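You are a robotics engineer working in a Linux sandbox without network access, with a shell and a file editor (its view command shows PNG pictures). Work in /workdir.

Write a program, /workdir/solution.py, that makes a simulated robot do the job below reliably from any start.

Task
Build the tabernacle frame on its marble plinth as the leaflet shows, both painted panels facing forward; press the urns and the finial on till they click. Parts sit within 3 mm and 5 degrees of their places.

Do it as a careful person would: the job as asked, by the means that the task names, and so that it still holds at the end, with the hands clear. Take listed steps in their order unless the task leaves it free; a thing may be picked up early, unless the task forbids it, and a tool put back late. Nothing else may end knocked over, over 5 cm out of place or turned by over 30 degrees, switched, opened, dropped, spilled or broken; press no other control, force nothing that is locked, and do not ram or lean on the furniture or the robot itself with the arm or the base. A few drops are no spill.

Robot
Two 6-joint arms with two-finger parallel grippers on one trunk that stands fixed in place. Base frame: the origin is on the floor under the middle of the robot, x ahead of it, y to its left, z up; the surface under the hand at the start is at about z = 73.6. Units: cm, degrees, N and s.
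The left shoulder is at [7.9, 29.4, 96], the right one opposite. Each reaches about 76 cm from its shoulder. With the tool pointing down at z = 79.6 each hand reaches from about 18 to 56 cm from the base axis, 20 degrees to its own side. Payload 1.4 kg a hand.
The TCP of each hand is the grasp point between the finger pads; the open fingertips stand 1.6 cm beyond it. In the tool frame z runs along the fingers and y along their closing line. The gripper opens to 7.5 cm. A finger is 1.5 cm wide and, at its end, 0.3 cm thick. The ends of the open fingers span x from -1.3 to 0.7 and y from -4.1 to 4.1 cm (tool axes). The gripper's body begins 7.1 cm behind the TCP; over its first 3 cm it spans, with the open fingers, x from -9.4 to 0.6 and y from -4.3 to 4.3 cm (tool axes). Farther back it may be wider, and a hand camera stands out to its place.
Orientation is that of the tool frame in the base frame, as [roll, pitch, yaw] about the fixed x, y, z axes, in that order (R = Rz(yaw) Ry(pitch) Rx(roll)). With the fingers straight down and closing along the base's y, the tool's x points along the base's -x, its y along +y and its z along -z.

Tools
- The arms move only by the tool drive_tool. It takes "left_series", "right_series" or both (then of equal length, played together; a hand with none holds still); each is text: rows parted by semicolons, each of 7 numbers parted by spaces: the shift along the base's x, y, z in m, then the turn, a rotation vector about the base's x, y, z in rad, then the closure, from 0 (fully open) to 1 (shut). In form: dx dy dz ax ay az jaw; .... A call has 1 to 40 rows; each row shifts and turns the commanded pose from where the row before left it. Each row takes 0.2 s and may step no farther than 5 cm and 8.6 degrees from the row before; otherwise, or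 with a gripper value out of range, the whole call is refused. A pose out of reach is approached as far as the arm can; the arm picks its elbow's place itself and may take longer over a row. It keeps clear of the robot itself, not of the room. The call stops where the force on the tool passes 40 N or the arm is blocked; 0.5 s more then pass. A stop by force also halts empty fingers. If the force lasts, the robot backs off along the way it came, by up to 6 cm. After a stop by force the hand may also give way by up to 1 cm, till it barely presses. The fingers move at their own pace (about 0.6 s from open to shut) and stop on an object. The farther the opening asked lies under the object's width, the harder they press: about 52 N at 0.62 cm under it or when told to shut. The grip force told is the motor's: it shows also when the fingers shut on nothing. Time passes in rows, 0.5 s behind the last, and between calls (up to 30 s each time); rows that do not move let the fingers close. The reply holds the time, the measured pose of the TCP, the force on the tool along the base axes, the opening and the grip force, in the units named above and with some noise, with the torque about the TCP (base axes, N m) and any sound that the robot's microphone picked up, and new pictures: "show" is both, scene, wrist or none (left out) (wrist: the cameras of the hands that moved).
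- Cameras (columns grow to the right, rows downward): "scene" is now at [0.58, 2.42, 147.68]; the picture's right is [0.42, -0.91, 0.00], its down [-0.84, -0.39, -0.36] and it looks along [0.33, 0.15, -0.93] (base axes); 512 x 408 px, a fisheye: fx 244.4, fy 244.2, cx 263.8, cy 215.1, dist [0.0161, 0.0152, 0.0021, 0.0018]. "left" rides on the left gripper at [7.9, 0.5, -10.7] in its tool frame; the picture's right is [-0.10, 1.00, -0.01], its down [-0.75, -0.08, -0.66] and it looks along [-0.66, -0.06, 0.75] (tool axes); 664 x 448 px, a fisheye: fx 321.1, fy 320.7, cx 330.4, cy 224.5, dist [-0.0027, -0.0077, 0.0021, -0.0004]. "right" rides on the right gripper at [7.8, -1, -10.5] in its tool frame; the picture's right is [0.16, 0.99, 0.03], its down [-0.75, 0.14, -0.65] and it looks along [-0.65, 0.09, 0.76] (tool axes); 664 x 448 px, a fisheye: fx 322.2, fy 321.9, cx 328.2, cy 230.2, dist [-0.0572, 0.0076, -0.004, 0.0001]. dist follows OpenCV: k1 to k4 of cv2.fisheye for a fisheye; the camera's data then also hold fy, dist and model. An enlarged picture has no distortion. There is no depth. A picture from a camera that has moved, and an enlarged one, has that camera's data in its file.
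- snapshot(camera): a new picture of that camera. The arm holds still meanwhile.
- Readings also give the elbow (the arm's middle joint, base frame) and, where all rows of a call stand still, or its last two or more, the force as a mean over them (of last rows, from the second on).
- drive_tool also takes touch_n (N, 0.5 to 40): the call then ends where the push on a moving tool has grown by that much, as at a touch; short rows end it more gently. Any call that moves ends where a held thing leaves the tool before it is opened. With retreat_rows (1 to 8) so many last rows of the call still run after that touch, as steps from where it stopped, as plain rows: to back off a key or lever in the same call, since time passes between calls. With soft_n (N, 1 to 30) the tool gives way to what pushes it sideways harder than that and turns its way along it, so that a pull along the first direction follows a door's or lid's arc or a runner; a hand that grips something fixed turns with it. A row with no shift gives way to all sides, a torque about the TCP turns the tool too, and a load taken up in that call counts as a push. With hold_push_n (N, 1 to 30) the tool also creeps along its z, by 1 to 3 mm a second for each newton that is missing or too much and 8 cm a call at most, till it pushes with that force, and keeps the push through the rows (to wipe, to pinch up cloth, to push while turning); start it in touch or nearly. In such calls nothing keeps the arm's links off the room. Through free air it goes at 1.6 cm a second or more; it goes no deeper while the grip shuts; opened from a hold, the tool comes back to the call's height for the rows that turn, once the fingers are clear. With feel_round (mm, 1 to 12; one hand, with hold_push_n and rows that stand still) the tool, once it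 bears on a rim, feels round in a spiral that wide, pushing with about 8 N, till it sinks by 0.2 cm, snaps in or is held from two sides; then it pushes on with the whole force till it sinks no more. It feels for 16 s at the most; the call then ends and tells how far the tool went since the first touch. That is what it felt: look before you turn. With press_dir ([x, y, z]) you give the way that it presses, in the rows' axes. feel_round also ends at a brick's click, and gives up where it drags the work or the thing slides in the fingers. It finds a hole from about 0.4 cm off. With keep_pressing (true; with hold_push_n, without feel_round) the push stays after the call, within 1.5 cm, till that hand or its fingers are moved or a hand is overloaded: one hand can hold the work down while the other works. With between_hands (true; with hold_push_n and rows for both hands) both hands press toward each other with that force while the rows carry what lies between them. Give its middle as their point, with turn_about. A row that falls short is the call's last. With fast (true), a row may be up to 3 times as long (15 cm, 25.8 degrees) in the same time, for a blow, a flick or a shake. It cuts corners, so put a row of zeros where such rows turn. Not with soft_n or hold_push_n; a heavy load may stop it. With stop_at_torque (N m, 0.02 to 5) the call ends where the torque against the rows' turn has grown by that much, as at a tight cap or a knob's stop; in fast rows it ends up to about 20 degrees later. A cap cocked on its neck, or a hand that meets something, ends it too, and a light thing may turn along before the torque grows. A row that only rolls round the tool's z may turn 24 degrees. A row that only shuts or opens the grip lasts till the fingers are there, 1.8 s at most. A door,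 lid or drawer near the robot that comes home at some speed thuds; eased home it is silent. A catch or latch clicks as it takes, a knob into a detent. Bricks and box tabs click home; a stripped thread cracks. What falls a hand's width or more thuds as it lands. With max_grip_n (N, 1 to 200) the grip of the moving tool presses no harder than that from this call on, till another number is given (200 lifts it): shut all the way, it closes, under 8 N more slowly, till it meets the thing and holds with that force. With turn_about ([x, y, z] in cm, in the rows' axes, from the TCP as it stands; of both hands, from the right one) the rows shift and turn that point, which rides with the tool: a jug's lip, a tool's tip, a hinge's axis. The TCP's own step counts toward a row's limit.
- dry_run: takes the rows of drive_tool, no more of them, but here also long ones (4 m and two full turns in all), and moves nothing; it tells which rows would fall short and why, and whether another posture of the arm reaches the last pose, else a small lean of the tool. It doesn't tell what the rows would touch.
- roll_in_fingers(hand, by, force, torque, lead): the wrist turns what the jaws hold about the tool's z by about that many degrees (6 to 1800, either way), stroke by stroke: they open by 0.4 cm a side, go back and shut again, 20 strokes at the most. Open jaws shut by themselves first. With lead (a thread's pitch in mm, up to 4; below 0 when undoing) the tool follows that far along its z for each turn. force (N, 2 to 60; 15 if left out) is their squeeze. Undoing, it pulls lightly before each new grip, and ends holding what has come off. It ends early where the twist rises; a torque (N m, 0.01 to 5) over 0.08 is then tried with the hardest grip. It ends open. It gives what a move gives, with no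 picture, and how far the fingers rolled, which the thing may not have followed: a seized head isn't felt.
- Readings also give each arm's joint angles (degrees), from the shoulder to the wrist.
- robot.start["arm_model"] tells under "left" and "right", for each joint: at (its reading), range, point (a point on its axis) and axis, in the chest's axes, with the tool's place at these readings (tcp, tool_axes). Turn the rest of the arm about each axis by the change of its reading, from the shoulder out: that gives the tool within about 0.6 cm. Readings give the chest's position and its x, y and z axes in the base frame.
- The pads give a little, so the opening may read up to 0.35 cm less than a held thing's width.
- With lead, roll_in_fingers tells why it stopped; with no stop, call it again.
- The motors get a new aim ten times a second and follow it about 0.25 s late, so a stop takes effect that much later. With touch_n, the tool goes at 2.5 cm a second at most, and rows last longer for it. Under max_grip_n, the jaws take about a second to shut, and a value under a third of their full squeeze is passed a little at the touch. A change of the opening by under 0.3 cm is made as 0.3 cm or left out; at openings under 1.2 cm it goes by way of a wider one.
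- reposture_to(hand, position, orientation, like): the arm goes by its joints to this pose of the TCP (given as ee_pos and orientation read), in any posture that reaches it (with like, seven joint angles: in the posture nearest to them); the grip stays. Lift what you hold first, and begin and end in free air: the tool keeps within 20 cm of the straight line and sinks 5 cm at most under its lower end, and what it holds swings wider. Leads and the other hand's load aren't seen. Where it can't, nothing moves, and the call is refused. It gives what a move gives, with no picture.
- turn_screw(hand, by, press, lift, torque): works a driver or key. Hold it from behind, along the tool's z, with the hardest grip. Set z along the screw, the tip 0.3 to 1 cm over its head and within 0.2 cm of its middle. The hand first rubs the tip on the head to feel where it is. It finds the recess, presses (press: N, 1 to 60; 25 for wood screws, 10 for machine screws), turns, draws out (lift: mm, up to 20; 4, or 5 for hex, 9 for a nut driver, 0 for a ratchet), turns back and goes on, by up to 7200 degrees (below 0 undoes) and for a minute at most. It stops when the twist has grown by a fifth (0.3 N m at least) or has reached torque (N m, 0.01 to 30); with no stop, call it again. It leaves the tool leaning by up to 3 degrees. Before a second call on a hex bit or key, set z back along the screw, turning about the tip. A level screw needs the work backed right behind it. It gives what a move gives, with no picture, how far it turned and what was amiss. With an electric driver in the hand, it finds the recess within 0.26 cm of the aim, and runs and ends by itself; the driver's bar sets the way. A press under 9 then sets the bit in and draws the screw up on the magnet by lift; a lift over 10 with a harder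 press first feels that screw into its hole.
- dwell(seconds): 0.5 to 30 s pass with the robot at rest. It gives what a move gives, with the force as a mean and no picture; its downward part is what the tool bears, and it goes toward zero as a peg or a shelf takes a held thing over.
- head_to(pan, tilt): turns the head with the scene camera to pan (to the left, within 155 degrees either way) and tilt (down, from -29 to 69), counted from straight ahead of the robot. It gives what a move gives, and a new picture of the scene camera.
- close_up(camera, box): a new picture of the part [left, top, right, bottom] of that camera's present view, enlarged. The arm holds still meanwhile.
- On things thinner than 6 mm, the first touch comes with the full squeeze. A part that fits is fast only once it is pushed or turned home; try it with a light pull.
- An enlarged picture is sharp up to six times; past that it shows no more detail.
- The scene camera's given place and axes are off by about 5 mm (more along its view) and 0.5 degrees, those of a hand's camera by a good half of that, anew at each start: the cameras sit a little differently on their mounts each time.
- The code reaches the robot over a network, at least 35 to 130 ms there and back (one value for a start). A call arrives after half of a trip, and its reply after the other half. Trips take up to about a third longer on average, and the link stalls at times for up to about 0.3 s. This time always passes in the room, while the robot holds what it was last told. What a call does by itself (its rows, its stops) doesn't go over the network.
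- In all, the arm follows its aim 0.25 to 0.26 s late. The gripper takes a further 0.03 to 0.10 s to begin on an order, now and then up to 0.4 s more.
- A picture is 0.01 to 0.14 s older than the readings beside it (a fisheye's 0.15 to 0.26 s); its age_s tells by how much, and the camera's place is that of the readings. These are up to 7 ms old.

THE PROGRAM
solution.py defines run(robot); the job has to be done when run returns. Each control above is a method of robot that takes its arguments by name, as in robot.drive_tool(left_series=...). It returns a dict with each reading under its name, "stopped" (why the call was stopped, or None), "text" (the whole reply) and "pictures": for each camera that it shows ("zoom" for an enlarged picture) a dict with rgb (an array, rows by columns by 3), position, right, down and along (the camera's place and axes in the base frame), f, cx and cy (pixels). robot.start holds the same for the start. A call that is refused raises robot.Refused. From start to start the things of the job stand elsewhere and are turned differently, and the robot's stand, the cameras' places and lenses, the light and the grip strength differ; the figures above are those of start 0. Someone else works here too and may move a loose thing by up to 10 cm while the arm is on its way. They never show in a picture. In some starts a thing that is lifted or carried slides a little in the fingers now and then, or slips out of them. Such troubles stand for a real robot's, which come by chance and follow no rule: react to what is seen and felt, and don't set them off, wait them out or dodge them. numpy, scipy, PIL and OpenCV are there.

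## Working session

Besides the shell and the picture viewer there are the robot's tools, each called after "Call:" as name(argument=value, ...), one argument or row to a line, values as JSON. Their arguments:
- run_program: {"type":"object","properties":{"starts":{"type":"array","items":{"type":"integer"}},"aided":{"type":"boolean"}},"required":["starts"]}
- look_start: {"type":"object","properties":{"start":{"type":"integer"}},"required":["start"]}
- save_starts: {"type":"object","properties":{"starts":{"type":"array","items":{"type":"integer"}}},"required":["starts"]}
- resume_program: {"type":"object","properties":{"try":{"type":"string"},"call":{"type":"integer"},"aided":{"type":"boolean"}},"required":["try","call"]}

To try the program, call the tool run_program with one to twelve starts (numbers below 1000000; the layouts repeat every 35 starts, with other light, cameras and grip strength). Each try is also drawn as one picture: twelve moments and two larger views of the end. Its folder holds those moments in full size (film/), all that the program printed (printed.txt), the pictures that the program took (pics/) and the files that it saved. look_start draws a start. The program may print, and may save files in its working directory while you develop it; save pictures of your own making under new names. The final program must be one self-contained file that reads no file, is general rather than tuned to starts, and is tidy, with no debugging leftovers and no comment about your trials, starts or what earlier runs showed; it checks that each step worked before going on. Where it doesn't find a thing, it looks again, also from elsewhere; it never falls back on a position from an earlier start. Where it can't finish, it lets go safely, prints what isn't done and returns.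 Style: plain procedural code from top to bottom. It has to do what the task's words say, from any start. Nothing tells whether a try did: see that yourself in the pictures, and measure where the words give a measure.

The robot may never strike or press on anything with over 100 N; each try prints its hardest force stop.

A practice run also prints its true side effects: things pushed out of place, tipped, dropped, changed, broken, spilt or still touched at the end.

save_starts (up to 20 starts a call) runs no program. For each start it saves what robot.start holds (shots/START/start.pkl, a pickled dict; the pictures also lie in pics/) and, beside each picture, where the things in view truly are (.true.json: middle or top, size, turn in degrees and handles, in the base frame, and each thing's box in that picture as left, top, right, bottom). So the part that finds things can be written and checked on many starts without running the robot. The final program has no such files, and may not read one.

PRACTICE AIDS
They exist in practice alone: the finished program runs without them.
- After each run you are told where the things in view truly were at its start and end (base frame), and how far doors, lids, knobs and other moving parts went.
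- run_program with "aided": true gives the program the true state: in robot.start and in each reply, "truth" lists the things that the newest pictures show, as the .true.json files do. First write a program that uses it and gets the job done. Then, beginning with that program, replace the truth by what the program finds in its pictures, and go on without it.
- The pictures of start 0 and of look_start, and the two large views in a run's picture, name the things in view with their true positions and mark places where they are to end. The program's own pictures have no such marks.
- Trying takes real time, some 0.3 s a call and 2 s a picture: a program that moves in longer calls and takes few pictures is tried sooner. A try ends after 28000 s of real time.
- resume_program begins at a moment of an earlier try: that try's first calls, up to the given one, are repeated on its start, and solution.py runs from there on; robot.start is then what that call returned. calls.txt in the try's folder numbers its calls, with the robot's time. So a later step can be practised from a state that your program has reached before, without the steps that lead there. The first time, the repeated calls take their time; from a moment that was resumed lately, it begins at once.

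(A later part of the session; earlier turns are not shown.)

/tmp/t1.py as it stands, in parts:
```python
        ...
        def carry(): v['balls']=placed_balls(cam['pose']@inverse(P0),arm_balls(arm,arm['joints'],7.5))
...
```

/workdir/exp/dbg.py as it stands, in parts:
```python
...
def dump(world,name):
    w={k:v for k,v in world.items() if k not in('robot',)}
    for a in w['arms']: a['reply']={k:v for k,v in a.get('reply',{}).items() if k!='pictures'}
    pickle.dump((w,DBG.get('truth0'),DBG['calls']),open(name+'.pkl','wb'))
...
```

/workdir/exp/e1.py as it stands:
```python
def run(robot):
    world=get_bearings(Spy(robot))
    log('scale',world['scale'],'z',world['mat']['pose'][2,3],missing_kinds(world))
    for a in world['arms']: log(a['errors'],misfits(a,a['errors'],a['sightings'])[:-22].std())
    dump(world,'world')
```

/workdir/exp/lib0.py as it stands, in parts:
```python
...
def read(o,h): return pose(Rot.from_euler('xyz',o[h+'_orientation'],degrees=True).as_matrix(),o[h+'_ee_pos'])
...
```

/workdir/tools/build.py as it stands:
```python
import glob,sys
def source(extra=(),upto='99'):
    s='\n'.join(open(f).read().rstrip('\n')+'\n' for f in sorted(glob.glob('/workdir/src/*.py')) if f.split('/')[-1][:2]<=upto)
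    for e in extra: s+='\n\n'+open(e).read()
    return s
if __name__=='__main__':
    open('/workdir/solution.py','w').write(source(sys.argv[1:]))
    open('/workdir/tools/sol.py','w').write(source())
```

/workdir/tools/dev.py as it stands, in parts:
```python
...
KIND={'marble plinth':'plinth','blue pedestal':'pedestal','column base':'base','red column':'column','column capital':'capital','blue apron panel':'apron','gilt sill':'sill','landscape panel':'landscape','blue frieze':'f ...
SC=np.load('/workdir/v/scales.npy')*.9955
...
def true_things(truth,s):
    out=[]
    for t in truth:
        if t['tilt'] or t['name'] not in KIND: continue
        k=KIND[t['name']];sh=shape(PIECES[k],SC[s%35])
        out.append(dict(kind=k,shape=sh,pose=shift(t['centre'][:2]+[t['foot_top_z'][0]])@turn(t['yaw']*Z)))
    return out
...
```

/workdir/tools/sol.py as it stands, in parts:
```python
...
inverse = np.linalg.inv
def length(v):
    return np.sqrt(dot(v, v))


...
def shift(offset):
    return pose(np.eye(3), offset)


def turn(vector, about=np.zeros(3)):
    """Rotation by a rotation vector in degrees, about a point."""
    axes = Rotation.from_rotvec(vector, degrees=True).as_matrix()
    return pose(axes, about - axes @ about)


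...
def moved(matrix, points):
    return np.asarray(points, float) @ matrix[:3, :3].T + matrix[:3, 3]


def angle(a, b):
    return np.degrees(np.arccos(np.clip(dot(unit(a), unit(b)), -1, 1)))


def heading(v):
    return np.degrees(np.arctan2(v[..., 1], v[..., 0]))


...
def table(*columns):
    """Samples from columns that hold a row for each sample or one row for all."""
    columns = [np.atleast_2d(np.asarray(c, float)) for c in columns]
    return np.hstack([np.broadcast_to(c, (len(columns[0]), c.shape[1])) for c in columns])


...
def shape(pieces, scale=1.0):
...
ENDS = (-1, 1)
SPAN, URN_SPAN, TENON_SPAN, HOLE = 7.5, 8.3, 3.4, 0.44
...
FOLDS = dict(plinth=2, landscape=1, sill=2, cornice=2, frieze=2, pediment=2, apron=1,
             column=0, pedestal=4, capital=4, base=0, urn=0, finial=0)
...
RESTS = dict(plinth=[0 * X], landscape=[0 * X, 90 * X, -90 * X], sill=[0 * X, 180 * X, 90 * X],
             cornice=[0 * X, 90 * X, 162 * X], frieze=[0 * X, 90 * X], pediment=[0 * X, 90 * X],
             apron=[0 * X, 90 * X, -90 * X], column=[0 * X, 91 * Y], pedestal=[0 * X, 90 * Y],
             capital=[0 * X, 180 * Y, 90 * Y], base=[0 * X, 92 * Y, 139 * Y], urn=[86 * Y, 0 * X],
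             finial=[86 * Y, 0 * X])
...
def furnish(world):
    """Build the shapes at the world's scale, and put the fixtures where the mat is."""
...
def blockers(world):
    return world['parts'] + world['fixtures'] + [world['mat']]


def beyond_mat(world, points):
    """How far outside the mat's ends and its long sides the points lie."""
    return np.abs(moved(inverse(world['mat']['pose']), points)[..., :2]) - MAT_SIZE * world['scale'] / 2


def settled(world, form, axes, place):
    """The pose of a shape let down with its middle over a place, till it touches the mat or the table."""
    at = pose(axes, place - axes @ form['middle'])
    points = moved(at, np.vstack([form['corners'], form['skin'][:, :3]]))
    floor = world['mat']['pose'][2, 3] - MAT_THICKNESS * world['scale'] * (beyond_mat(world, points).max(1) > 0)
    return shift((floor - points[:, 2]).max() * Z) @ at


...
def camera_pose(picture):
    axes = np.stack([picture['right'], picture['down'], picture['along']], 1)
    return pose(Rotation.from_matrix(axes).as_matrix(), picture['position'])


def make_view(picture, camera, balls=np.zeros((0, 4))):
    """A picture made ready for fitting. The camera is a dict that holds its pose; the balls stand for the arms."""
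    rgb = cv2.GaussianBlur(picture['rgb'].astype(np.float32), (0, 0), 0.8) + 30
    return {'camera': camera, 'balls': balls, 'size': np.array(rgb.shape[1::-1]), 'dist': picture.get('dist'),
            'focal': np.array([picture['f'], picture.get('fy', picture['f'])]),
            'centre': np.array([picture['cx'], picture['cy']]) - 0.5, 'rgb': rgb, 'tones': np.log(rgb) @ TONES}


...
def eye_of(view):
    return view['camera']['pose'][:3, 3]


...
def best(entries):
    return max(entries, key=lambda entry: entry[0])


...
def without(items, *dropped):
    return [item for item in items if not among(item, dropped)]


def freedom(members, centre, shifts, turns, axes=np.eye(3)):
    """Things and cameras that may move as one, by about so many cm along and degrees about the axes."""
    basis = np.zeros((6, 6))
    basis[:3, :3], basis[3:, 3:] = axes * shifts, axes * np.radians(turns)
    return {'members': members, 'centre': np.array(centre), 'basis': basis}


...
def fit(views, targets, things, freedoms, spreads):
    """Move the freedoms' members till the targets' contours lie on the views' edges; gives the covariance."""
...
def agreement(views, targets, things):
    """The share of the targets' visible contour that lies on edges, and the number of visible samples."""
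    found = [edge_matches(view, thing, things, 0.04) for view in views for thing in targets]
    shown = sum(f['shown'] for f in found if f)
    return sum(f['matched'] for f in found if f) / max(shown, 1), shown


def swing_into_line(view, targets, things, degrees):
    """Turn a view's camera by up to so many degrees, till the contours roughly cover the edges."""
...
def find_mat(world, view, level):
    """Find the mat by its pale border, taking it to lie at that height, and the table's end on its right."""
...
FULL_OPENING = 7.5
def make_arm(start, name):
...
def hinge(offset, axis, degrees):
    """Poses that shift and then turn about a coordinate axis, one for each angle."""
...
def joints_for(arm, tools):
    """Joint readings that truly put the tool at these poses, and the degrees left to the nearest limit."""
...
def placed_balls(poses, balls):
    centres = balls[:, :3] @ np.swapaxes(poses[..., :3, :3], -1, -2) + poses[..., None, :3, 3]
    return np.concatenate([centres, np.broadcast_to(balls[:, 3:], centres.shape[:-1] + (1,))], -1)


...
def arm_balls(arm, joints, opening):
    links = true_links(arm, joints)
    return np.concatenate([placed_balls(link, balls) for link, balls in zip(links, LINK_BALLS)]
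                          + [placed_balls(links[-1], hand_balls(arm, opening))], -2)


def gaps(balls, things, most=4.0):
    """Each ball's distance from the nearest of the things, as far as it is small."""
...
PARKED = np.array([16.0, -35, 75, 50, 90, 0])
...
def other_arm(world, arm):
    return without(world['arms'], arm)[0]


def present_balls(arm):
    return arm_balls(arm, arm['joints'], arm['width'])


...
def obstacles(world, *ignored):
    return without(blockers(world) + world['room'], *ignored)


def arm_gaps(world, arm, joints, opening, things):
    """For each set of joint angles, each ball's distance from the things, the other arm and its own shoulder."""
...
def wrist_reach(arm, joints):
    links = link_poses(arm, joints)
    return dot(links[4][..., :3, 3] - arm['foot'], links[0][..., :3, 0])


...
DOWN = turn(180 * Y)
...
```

View /workdir/v/a.png

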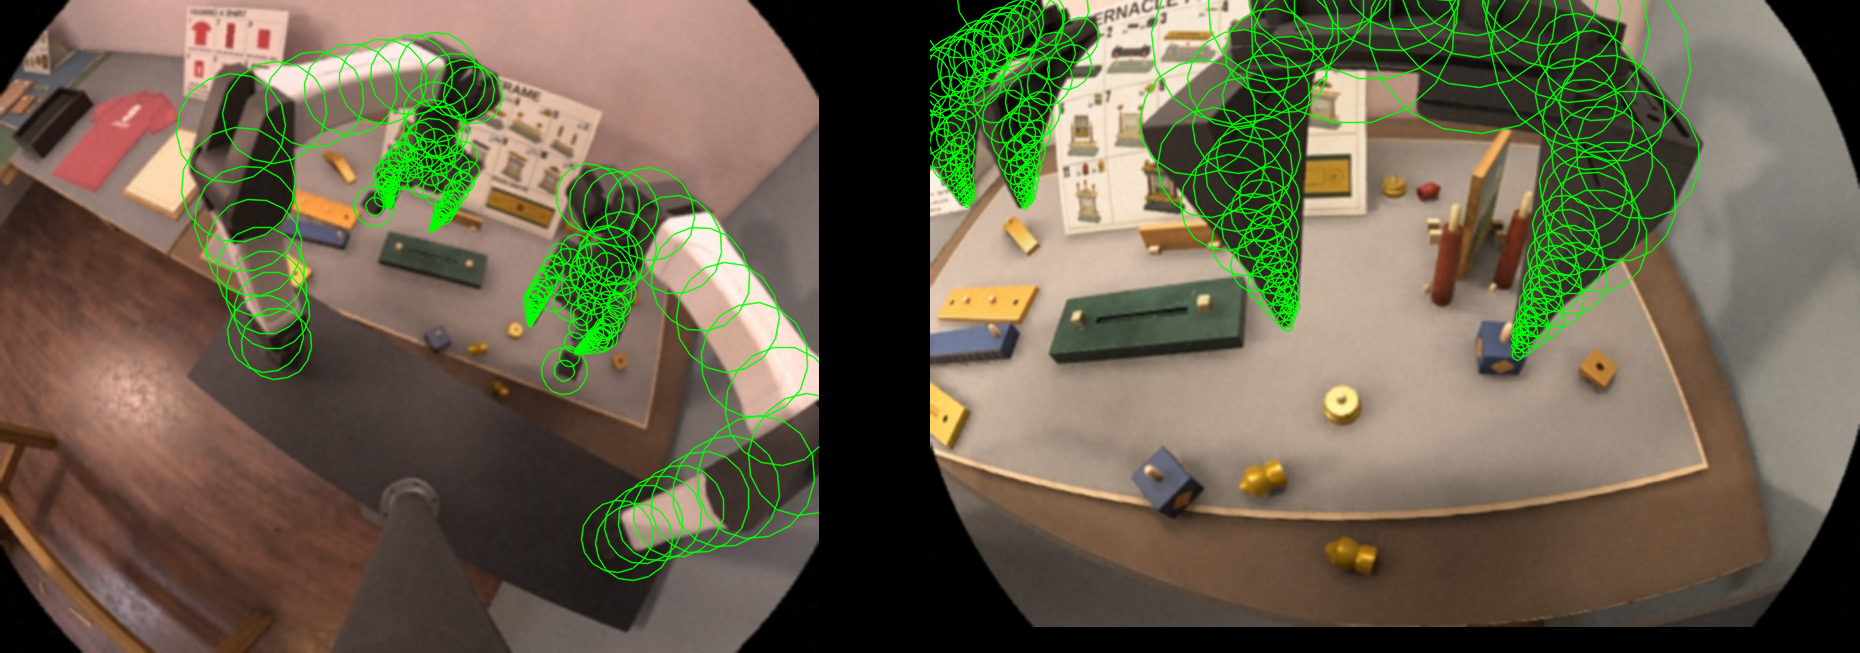

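```bash
cd /workdir && cat > src/80_plan.py <<'EOF'

# ---------------------------------------------------------------- choosing grips

# The leaflet's steps: kind, place along the plinth, height of its foot, and how far it slides down onto its seat.
STEPS = [[('apron', 0, 1.4, 0.6)], [('pedestal', end * SPAN, 2, 1.2) for end in ENDS], [('sill', 0, 5, 2)],
         [('base', end * SPAN, 6.2, 0.8) for end in ENDS], [('column', end * SPAN, 7.8, 0.9) for end in ENDS],
         [('landscape', 0, 5.4, 0.8)], [('capital', end * SPAN, 17, 2.5) for end in ENDS], [('frieze', 0, 18.6, 0.9)],
         [('cornice', 0, 20.8, 1.9)], [('pediment', 0, 21.8, 0.8)],
         [('finial', 0, 25.4, 0.9)], [('urn', end * URN_SPAN, 21.8, 0.9) for end in ENDS]]

# Where the fingers can pinch each kind: point, closing line, width, and how much less that pinch is liked.
PINCHES = {
    'apron': [((x, 0, 2.5), Y, 0.8, abs(x) / 3) for x in (0, -3, 3)],
    'landscape': [((x, 0, z), Y, 1, abs(x) / 3) for x, z in ((0, 11.7), (-3.8, 11.7), (3.8, 11.7), (-3.8, 8), (3.8, 8))],
    'sill': [((x, 0, 0.65), Y, 5.2, x / 2) for x in (0, 3, 6)],
    'cornice': [((x, 0, 0.55), Y, 5.6, x / 2) for x in (0, 3, 6)],
    'frieze': [((x, 0, 1.2), Y, 3.8, x / 2) for x in (0, 3, 6)],
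    'pediment': [((0, 0, 1.9), Y, 2.4, 0), ((2.5, 0, 1.5), Y, 2.4, 1)],
    'column': [((0, 0, z), Y, 2.12 - 0.03 * z, abs(z - 6) / 4) for z in (8, 6, 3.5)],
    'pedestal': [((0, 0, 1.7), Y, 3.8, 0)],
    'capital': [((0, 0, 1.2), Y, 3, 0)],
    'base': [((0, 0, 0.6), Y, 3.04, 0)],
    'urn': [((0, 0, 2.2), Y, 2.38, 0)],
    'finial': [((0, 0, 1.4), Y, 2, 0)],
}
FINGER_ROOM, BACK_OFF, LIFT = 1.4, 4.5, 3.5


def grips(kind, scale):
    """Tool poses in a part's frame, with their widths and costs."""
    tools, widths, costs = [], [], []
    for (point, _, width, cost), flip, slope, short in itertools.product(
            PINCHES[kind], (0, 180), range(-180, 180, 10), (0, 0.6, 1.25)):
        if not (flip and point[0] == 0 and FOLDS[kind] != 1):
            tools.append(shift(scale * np.array(point)) @ turn(flip * Z) @ turn(slope * Y) @ DOWN @ shift(-short * Z))
            widths.append(width * scale)
            costs.append(cost + short ** 2)
    return np.array(tools), np.array(widths), np.array(costs)


def symmetries(kind):
    return hinge(0 * Z, 2, np.arange(0, 360, 360 / (FOLDS[kind] or 24)))


def approaches(tools):
    """The poses that a tool passes just before and after it grips or lets go."""
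    return np.stack([tools, shift(LIFT / 2 * Z) @ tools, shift(LIFT * Z) @ tools,
                     tools @ shift(-BACK_OFF / 2 * Z), tools @ shift(-BACK_OFF * Z)], -3)


def tool_costs(world, arm, tools, opening, thing, ignored):
    """How awkward it is for an arm to hold a thing with these tool poses; infinite where it cannot."""
    costs = np.full(len(tools), np.inf)
    usable = np.flatnonzero((tools[:, 2, 2] < 0.2) & (np.abs(tools[:, 2, 1]) < 0.6) & (joints_for(arm, tools)[1] > 3))
    if not len(usable):
        return costs
    joints, room = joints_for(arm, approaches(tools[usable]))
    room = np.minimum(room, 2 * wrist_reach(arm, joints) - 13).min(1)
    radii = arm_balls(arm, arm['joints'], opening)[3:, 3]
    margins, near = np.clip(0.25 * radii - 0.05, 0.03, 0.6), [world['mat'], thing]
    for steps, things in ((slice(0, 1), near + world['room']), (slice(3, 5), near), (slice(0, 5), obstacles(world, *ignored, *near))):
        fine = room > 2
        usable, joints, room = usable[fine], joints[fine], room[fine]
        if not len(usable):
            return costs
        spare = (arm_gaps(world, arm, joints[:, steps].reshape(-1, 6), opening, things) - margins).reshape(len(usable), -1).min(1)
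        room = np.where(spare > 0, room, 0)
    sight = tools[usable, :3, :3] @ -arm['mount'][:3, 3]
    costs[usable] = (np.where(room > 2, np.maximum(15 - room, 0) / 5, np.inf) + 2.5 * np.maximum(1.2 - spare, 0) ** 2
                     + (angle(tools[usable, :3, 2], -Z) / 55) ** 2 + angle(sight, -Z) / 90 + ((joints[:, 0, 4] - 90) / 50) ** 2)
    return costs


def grip_table(world, kind, at, ignored):
    """For each arm and grip, its cost on a part in this pose, and the tool pose that has it."""
    tools, widths, _ = world['grips'][kind]
    tools = (at @ symmetries(kind))[:, None] @ tools
    thing, opening = {'shape': world['shapes'][kind], 'pose': at}, min(widths.max() + FINGER_ROOM, FULL_OPENING)
    costs = []
    for arm in world['arms']:
        alone = dict(world, arms=[arm, dict(other_arm(world, arm), joints=PARKED)])
        costs.append(tool_costs(alone, arm, tools.reshape(-1, 4, 4), opening, thing, ignored).reshape(tools.shape[:2]))
    return np.min(costs, 1), tools[np.argmin(costs, 1), np.arange(tools.shape[1])]


def free_spots(world, part, count):
    """Places on the mat, well apart, with room to put a part down; those between the arms come first."""
    spots = moved(world['mat']['pose'], world['scale'] * np.mgrid[-46:47:2, -22:8:2, 0:1].reshape(3, -1).T)
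    reach = part['shape']['radius'] if part['shape']['size'][0] > 5 else 2
    around = without(blockers(world), part, world['mat'])
    room = np.minimum(gaps(table(spots + Z, reach), around, 7.0), 2 - beyond_mat(world, spots).max(1) - reach)
    worth = np.where(room > 2, room - 0.4 * np.max([length(spots - arm['foot']) for arm in world['arms']], 0), -np.inf)
    for _ in range(count):
        if np.isfinite(worth.max()):
            spot = spots[worth.argmax()]
            worth[length(spots - spot) < 11] = -np.inf
            yield spot


def plan_move(world, part, goal):
    """The cheapest way to bring a part to the goal, by way of the mat if need be: its cost and its first carry."""
    kind, form = part['kind'], part['shape']
    places = [part['pose'], goal]
    tables = [grip_table(world, kind, at, [part]) for at in places]
    if not all(np.isfinite(costs).any() for costs, _ in tables):
        return np.inf, None
    for spots, rests, enough in ((0, [], 12), (3, [0 * X], 25), (6, RESTS[kind], np.inf)):
        for spot, rest in itertools.product(free_spots(world, part, spots), rests):
            folds = FOLDS[kind] if abs(turn(rest)[2, 2]) > 0.99 else 1
            for yaw in np.arange(0, 360 / folds, 45) if folds else [0]:
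                places.append(settled(world, form, (turn(yaw * Z) @ turn(rest))[:3, :3], spot))
                tables.append(grip_table(world, kind, places[-1], [part]))
        costs = np.array([costs + world['grips'][kind][2] / 2 + 3 for costs, _ in tables])
        carries = np.array([(row + costs).min((1, 2)) for row in costs])
        total, after = dijkstra(np.where(np.isfinite(carries), carries, 0), indices=1, return_predecessors=True)
        if total[0] < enough + 6:
            both = costs[0] + costs[after[0]]
            side, grip = np.unravel_index(both.argmin(), both.shape)
            return total[0], {'arm': world['arms'][side], 'width': world['grips'][kind][1][grip], 'final': after[0] == 1,
                              'from': tables[0][1][side, grip], 'to': tables[after[0]][1][side, grip]}
    return np.inf, None
EOF
cat > tools/mkworlds.py <<'EOF'
from dev import *
W={}
for s in range(35):
    st=pickle.load(open(f'/workdir/shots/{s}/start.pkl','rb'));T=lay.things(s)
    th=true_things(T,s);cam=dict(pose=camera_pose(st['pictures']['scene']));v=make_view(st['pictures']['scene'],cam)
    arms=[make_arm(st,n) for n in('left','right')];v['balls']=np.vstack([present_balls(a) for a in arms])
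    fit([v],th,th,[freedom([cam],eye_of(v),2,1)],(1,.7,.5,.3,.2,.1))
    w=dict(scene=cam,parts=[],arms=arms);z=[t for t in th if t['kind']=='plinth'][0]['pose'][2,3];find_mat(w,v,z)
    ap=[t for t in th if t['kind']=='apron']
    print(s,'%.3f %.3f'%(w['scale'],SC[s]),w['wall'].round(),len(T),[moved(inverse(w['mat']['pose']),a['pose'][:3,3]).round() for a in ap],end=' | ')
    w['scale']=SC[s];w['mat']['pose'][2,3]=z;furnish(w)
    for t in T:
        if t['tilt']: k=KIND[t['name']];th.append(dict(kind=k,shape=w['shapes'][k],pose=settled(w,w['shapes'][k],(turn(t['yaw']*Z)@turn(RESTS[k][0]))[:3,:3],np.array(t['centre']))))
    w['parts']=th;furnish(w)
    for a in arms: a['joints']=PARKED
    W[s]=w
pickle.dump(W,open('/workdir/v/worlds.pkl','wb'))
EOF
python tools/mkworlds.py
cat > tools/tplan.py <<'EOF'
from dev import *
W=pickle.load(open('/workdir/v/worlds.pkl','rb'))
for s in map(int,sys.argv[1:]):
    w=W[s];w['grips']={k:grips(k,w['scale']) for k in PINCHES};t0=time.time()
    pl=[p for p in w['parts'] if p['kind']=='plinth'][0]
    if pl['pose'][0,1]<0: pl['pose']=pl['pose']@turn(180*Z)
    line=f"{s:2d} {pl['pose'][:2,3].round()} {heading(pl['pose'][:3,0]):4.0f}:"
    for step in STEPS:
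        for kind,x,z,d in step:
            goal=pl['pose']@shift(w['scale']*np.array([x,0,z]))
            c=[(*plan_move(w,p,goal),p) for p in w['parts'] if p['kind']==kind and not p.get('placed')]
            if not c: w['parts'].append(dict(kind=kind,shape=w['shapes'][kind],pose=goal,placed=True));line+=' -' if np.isfinite(grip_table(w,kind,goal,[w['parts'][-1]])[0]).any() else f' {kind}-SEAT';continue
            cost,mv,p=min(c,key=lambda e:e[0])
            line+=f" {mv['arm']['name'][0]}{'' if mv['final'] else '+'}{cost-6:.0f}" if mv else f" {kind}-{'SEAT' if not np.isfinite(grip_table(w,kind,goal,[p])[0]).any() else 'PICK' if not np.isfinite(grip_table(w,kind,p['pose'],[p])[0]).any() else 'LINK'}"
            p['pose']=goal;p['placed']=True
    print(line,'%.0fs'%(time.time()-t0),flush=True)
EOF
export OMP_NUM_THREADS=1 OPENBLAS_NUM_THREADS=1; echo; (python tools/tplan.py $(seq 0 17) > /tmp/a.txt &  sleep 3; python tools/tplan.py $(seq 18 34) > /tmp/b.txt; wait); cat /tmp/a.txt /tmp/b.txt
```

```text
0 0.877 0.996 79.0 16 [array([ 26., -26.,  -0.])] | 1 1.100 0.976 74.0 16 [array([  6., -22.,  -0.])] | 2 0.945 0.932 82.0 16 [array([ 28., -29.,   1.])] | 3 0.962 0.960 55.0 16 [array([0., 4., 0.])] | 4 0.885 0.953 59.0 16 [array([ 30., -28.,  -1.])] | 5 0.920 0.981 73.0 16 [array([ -4., -28.,   0.])] | 6 1.022 0.958 64.0 16 [array([ 14., -23.,  -1.])] | 7 0.957 0.952 57.0 16 [array([-0.,  3., -0.])] | 8 0.972 0.970 56.0 16 [array([ 0.,  5., -0.])] | 9 0.967 0.929 74.0 16 [array([ 19., -19.,   1.])] | 10 0.935 0.974 74.0 16 [array([18., 11.,  1.])] | 11 0.865 0.978 82.0 16 [array([ 13., -26.,  -0.])] | 12 0.927 0.928 56.0 16 [array([ 0.,  3., -0.])] | 13 0.960 0.957 58.0 16 [array([-0.,  4.,  0.])] | 14 0.962 0.963 82.0 16 [array([0., 4., 0.])] | 15 0.950 0.948 82.0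 16 [array([-45.,   3.,  -0.])] | 16 1.095 0.996 61.0 16 [array([16., 29., -0.])] | 17 0.990 0.991 82.0 16 [array([30.,  2.,  2.])] | 18 0.975 0.974 65.0 16 [array([-0.,  4.,  1.])] | 19 0.930 0.928 56.0 16 [array([-0.,  3., -0.])] | 20 0.917 0.935 82.0 16 [array([ 27., -22.,   0.])] | 21 0.925 0.926 67.0 16 [array([-0.,  4.,  0.])] | 22 0.907 0.977 82.0 16 [array([ 21., -33.,  -0.])] | 23 0.942 0.950 64.0 16 [array([-0.,  3., -1.])] | 24 0.880 0.956 82.0 16 [array([26., 33.,  1.])] | 25 1.020 0.951 82.0 16 [array([25., 31.,  1.])] | 26 1.090 0.944 69.0 16 [array([ 7.,  7., -2.])] | 27 0.900 0.942 82.0 16 [array([ 25., -20.,   0.])] | 28 0.932 0.930 69.0 16 [array([-0.,  4.,  1.])] | 29 0.940 0.937 57.0 16 [array([-0.,  3.,  0.])] | 30 0.980 0.985 82.0 16 [array([28.,  1.,  1.])] | 31 0.985 0.983 60.0 16 [array([-0.,  4.,  0.])] | 32 0.932 0.937 55.0 16 [array([-2.,  1., -1.])] | 33 1.070 0.974 82.0 16 [array([ 17., -18.,   1.])] | 34 1.072 0.948 82.0 16 [array([ 11., -25.,   1.])] | 
 0 [37. 19.] -163: l3 l2 pedestal-LINK l2 l5 base-LINK l2 r2 l+18 l+14 r4 l2 l4 pediment-PICK - l11 - 28s
 1 [38. 20.]  -75: l2 l2 r4 l3 l5 base-PICK l2 r2 l5 l4 r6 l3 l4 l4 - r5 - 21s
 2 [37.  8.] -148: l3 l2 l+24 l1 l6 r6 r2 r1 r2 capital-LINK - l2 l4 l5 - l7 urn-LINK 30s
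 3 [49. -3.] -113: apron-PICK r4 r2 sill-LINK r+15 r8 r3 r1 r3 capital-SEAT r3 frieze-LINK cornice-LINK pediment-PICK - l7 - 16s
 4 [40. 11.] -104: l2 l3 pedestal-PICK l1 l5 l5 column-PICK column-PICK landscape-PICK capital-PICK capital-PICK l3 l5 pediment-PICK - urn-PICK - 17s
 5 [39. 22.]  -32: l2 l2 l3 l1 l6 l6 l1 l3 l6 l2 l3 l2 l4 pediment-PICK - r8 - 19s
 6 [45. 10.]  -48: apron-PICK l4 pedestal-LINK l1 base-PICK base-PICK l3 l5 landscape-PICK l2 l3 l3 l4 pediment-PICK - l7 - 12s
 7 [50. -0.] -106: r+13 l2 r3 l4 r+15 r6 r4 r1 r2 capital-SEAT - r6 cornice-LINK l+15 - r5 r5 23s
 8 [48.  6.]  -79: l+20 l2 r3 l3 l6 r6 r3 r1 r5 r+12 r11 l4 cornice-LINK l4 - r+13 - 23s
 9 [44.  8.] -168: apron-PICK l3 pedestal-PICK l3 base-PICK base-PICK l4 l5 landscape-LINK l3 l4 l3 l4 l5 - urn-LINK - 17s
10 [47. 20.] -103: apron-PICK l2 l2 l3 r+15 base-PICK l3 r3 r6 capital-LINK r5 l+16 cornice-PICK pediment-PICK - l5 - 26s
11 [38. 30.] -167: l2 l2 l2 l1 l6 base-LINK l1 l2 l7 r+16 r+14 l2 l3 l3 - l13 - 27s
12 [43. -8.] -103: r4 r3 pedestal-PICK r3 r6 base-PICK r1 r1 landscape-LINK r3 r3 r4 cornice-LINK r4 - r+13 - 32s
13 [43.  9.] -178: l12 l3 r3 l3 l6 base-PICK r3 r1 r+13 l4 r4 l3 cornice-LINK l4 - r+14 - 33s
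14 [42. 20.]  -50: l2 l2 l2 sill-PICK l6 r+15 l1 l1 r+11 l3 r+11 l3 cornice-LINK pediment-PICK - r+15 - 33s
15 [43. 15.]  -31: apron-PICK l3 l3 sill-PICK l6 base-PICK r3 r3 r+14 r+11 r+12 frieze-PICK cornice-PICK pediment-PICK - r6 - 20s
16 [39.  4.]  -97: apron-SEAT pedestal-SEAT pedestal-PICK sill-PICK base-SEAT r5 column-SEAT r2 r4 capital-SEAT capital-PICK frieze-PICK cornice-PICK pediment-PICK - r8 - 24s
17 [46. -1.]  -64: r+12 r2 pedestal-PICK l4 l5 r8 r2 r2 r+13 r+11 capital-SEAT l7 cornice-LINK l4 - r7 - 24s
18 [40.  6.]  -84: l2 l2 r3 l3 l6 base-PICK r2 r1 r2 l4 r4 l3 cornice-LINK l4 - r+14 - 36s
19 [29.  4.]  -87: l4 r6 r4 l3 l6 r6 r1 r1 r1 l3 r3 l3 l5 l3 - urn-PICK - 26s
20 [45. 15.]   -2: apron-PICK r4 pedestal-LINK l3 l5 base-LINK r2 r4 landscape-LINK l2 capital-LINK l3 cornice-PICK l5 - r11 - 27s
21 [39.  4.] -107: l4 l3 r2 l3 l6 base-PICK r1 r1 r2 r4 r3 r+14 cornice-LINK l6 - r10 - 22s
22 [39. 11.]  -84: l5 l2 r3 l3 l5 r5 l2 r1 r+24 capital-LINK r2 l3 l2 l5 - r5 - 24s
23 [54.  8.]  -89: apron-PICK r+10 pedestal-PICK l4 l6 base-SEAT r4 r2 r+19 r+18 capital-PICK l+26 cornice-LINK pediment-LINK - r+14 - 25s
24 [46. 15.]  -89: apron-SEAT pedestal-SEAT pedestal-SEAT sill-SEAT base-SEAT base-SEAT column-SEAT column-PICK landscape-SEAT capital-SEAT capital-SEAT frieze-SEAT cornice-SEAT pediment-SEAT - urn-SEAT - 10s
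25 [49.  8.] -113: apron-PICK pedestal-SEAT pedestal-SEAT sill-PICK base-SEAT base-SEAT column-SEAT column-PICK landscape-SEAT capital-SEAT capital-SEAT frieze-SEAT cornice-SEAT pediment-SEAT - urn-SEAT - 12s
26 [46. 19.]  -83: apron-PICK l2 l3 l6 r+18 - l1 l2 r+10 l3 r+12 l5 cornice-LINK pediment-PICK - r16 r+17 48s
27 [47. 14.]  -71: l+20 l2 - l3 l5 base-LINK l3 r2 landscape-PICK l3 capital-LINK l3 cornice-LINK pediment-PICK - r6 urn-PICK 30s
28 [44. 17.] -108: l2 l2 r3 l3 r+15 r+15 l2 r1 r4 l5 r4 l5 cornice-LINK l+15 - r+14 - 33s
29 [38. 16.] -162: l2 l5 r+10 l3 l6 r6 l3 r2 r+8 r+11 r6 l3 l8 l3 - r9 - 24s
30 [44.  1.]  -84: apron-LINK r3 r2 l3 r10 base-PICK r2 r1 r3 l3 r6 l4 cornice-LINK pediment-PICK - r+15 - 34s
31 [47.  4.] -103: apron-PICK l2 r3 l3 l5 base-PICK r3 r1 landscape-PICK capital-LINK r4 l6 cornice-LINK pediment-PICK - l11 - 25s
32 [47. -5.]  -87: r+12 r4 r7 r3 l6 r6 r1 r1 r2 l5 r5 l5 cornice-LINK pediment-PICK - l6 - 21s
33 [53.  8.]  -93: apron-LINK l2 r8 l4 l6 l7 l3 r3 r6 capital-SEAT l5 l10 cornice-LINK pediment-PICK - urn-PICK - 18s
34 [37. 16.]  -70: l4 l3 r3 l3 l6 r6 l3 r2 l5 l1 - l2 l5 l3 - l6 r6 31s
```

```bash
cd /workdir && python - <<'EOF'
s=open('tools/mkworlds.py').read()
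a=s.index(";find_mat(w,v,z)");b=s.index("    for t in T:")
s=s[:a]+'''
    ap=[t for t in th if t['kind']=='apron'][0];w['scale']=SC[s];w['wall']=58;vs=[v]
    for a in arms:
        c=dict(pose=camera_pose(st['pictures'][a['name']]));P0=c['pose'];u=make_view(st['pictures'][a['name']],c,present_balls(a))
        swing_into_line(u,th,th,9);swing_into_line(u,th,th,3);fit([u],th,th,[freedom([c],eye_of(u),2,4)],(1,.7,.5,.5,.3,.2,.1));u['balls']=placed_balls(c['pose']@inverse(P0),u['balls']);vs.append(u)
    m=w['mat']=dict(pose=np.eye(4));furnish(w);tr=[]
    for P in [ap['pose']@turn(180*Z)]+[shift(ap['pose'][:3,3]+[dx,dy,0])@turn(y*Z) for y in(-97,-90,-83) for dx in(0,3) for dy in(-2,2)]:
        m['pose']=P@shift(-3*Y);m['pose'][2,3]=z
        fit(vs,[m],th,[freedom([m],m['pose'][:3,3],[3,3,.001],[.001,.001,5])],(.3,.2,.1) if not tr else (1.5,1.5,1,1,.7,.5,.3,.2,.1));tr.append((agreement(vs,[m],th)[0],m['pose']))
        if tr[0][0]>.55: break
    m['pose']=best(tr)[1];furnish(w)
    print(s,'%.2f'%best(tr)[0],moved(inverse(m['pose']),ap['pose'][:3,3]).round()[:2],end='|')
'''+s[b:]
open('tools/mkworlds.py','w').write(s)
EOF
python tools/mkworlds.py
cat > /tmp/t10.py <<'EOF'
import sys; sys.path.insert(0,'/workdir/tools')
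from dev import *
W=pickle.load(open('/workdir/v/worlds.pkl','rb'))
w=W[18];w['grips']={k:grips(k,w['scale']) for k in PINCHES}
for kind in('cornice','base'):
  for p in w['parts']:
    if p['kind']==kind:
        c,t=grip_table(w,kind,p['pose'],[p]);G=w['grips'][kind]
        print(kind,p['pose'][:3,3],[(a,int(round(np.degrees(np.arctan2(G[0][g][0,2],-G[0][g][2,2])))),float(G[2][g].round(1)),float(c[a,g].round(1))) for a,g in np.argwhere(np.isfinite(c)).tolist()])
import cProfile,pstats
pl=w['parts'][0];p=[p for p in w['parts'] if p['kind']=='urn'][0]
cProfile.run("plan_move(w,p,pl['pose']@shift([8,0,21]))",'/tmp/prof');pstats.Stats('/tmp/prof').sort_stats('tottime').print_stats(6)
EOF
python /tmp/t10.py | grep -v '^$'
```

```text
0 0.71 [0. 3.]|1 0.61 [-0.  3.]|2 0.54 [2. 2.]|3 0.57 [0. 3.]|4 0.72 [-0.  3.]|5 0.75 [0. 3.]|6 0.64 [0. 3.]|7 0.71 [0. 3.]|8 0.67 [0. 3.]|9 0.67 [-0.  3.]|10 0.73 [0. 3.]|11 0.67 [0. 3.]|12 0.63 [-0.  3.]|13 0.68 [0. 3.]|14 0.60 [0. 3.]|15 0.62 [-0.  3.]|16 0.76 [-0.  3.]|17 0.73 [2. 1.]|18 0.66 [0. 3.]|19 0.70 [0. 3.]|20 0.69 [0. 3.]|21 0.71 [0. 3.]|22 0.61 [-0.  3.]|23 0.70 [0. 3.]|24 0.65 [-0.  3.]|25 0.73 [-0.  3.]|26 0.69 [0. 3.]|27 0.71 [0. 3.]|28 0.71 [-0.  3.]|29 0.70 [-0.  3.]|30 0.55 [0. 1.]|31 0.60 [-0.  3.]|32 0.77 [-2.  1.]|33 0.71 [-0.  3.]|34 0.73 [-1.  0.]|cornice [47.3 33.5 75.2] [(0, 0, 1.6, 3.9), (0, 0, 3.1, 2.4), (0, 0, 3.1, 3.2), (0, 0, 4.6, 0.7), (0, 0, 4.6, 1.7)]
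base [ 46.  -20.5  75.2] []
base [24.1 -1.9 75.2] [(0, 10, 1.6, 1.0), (0, 0, 1.6, 0.7), (0, -10, 1.6, 0.7), (1, 10, 1.6, 1.3), (1, 0, 1.6, 0.6), (1, -10, 1.6, 0.7)]
Mon Jan  4 11:54:04 2027    /tmp/prof
         1130643 function calls (1130536 primitive calls) in 11.943 seconds
   Ordered by: internal time
   List reduced from 251 to 6 due to restriction <6>
   ncalls  tottime  percall  cumtime  percall filename:lineno(function)
     5644    2.761    0.000    2.761    0.000 {method 'reduce' of 'numpy.ufunc' objects}
      333    2.573    0.008    4.361    0.013 /workdir/tools/sol.py:988(gaps)
      663    1.820    0.003    1.820    0.003 {built-in method scipy.spatial._distance_pybind.cdist_euclidean}
      330    0.969    0.003    4.715    0.014 /workdir/tools/sol.py:1007(ball_gaps)
    11008    0.654    0.000    0.654    0.000 {built-in method numpy._core._multiarray_umath.c_einsum}
```

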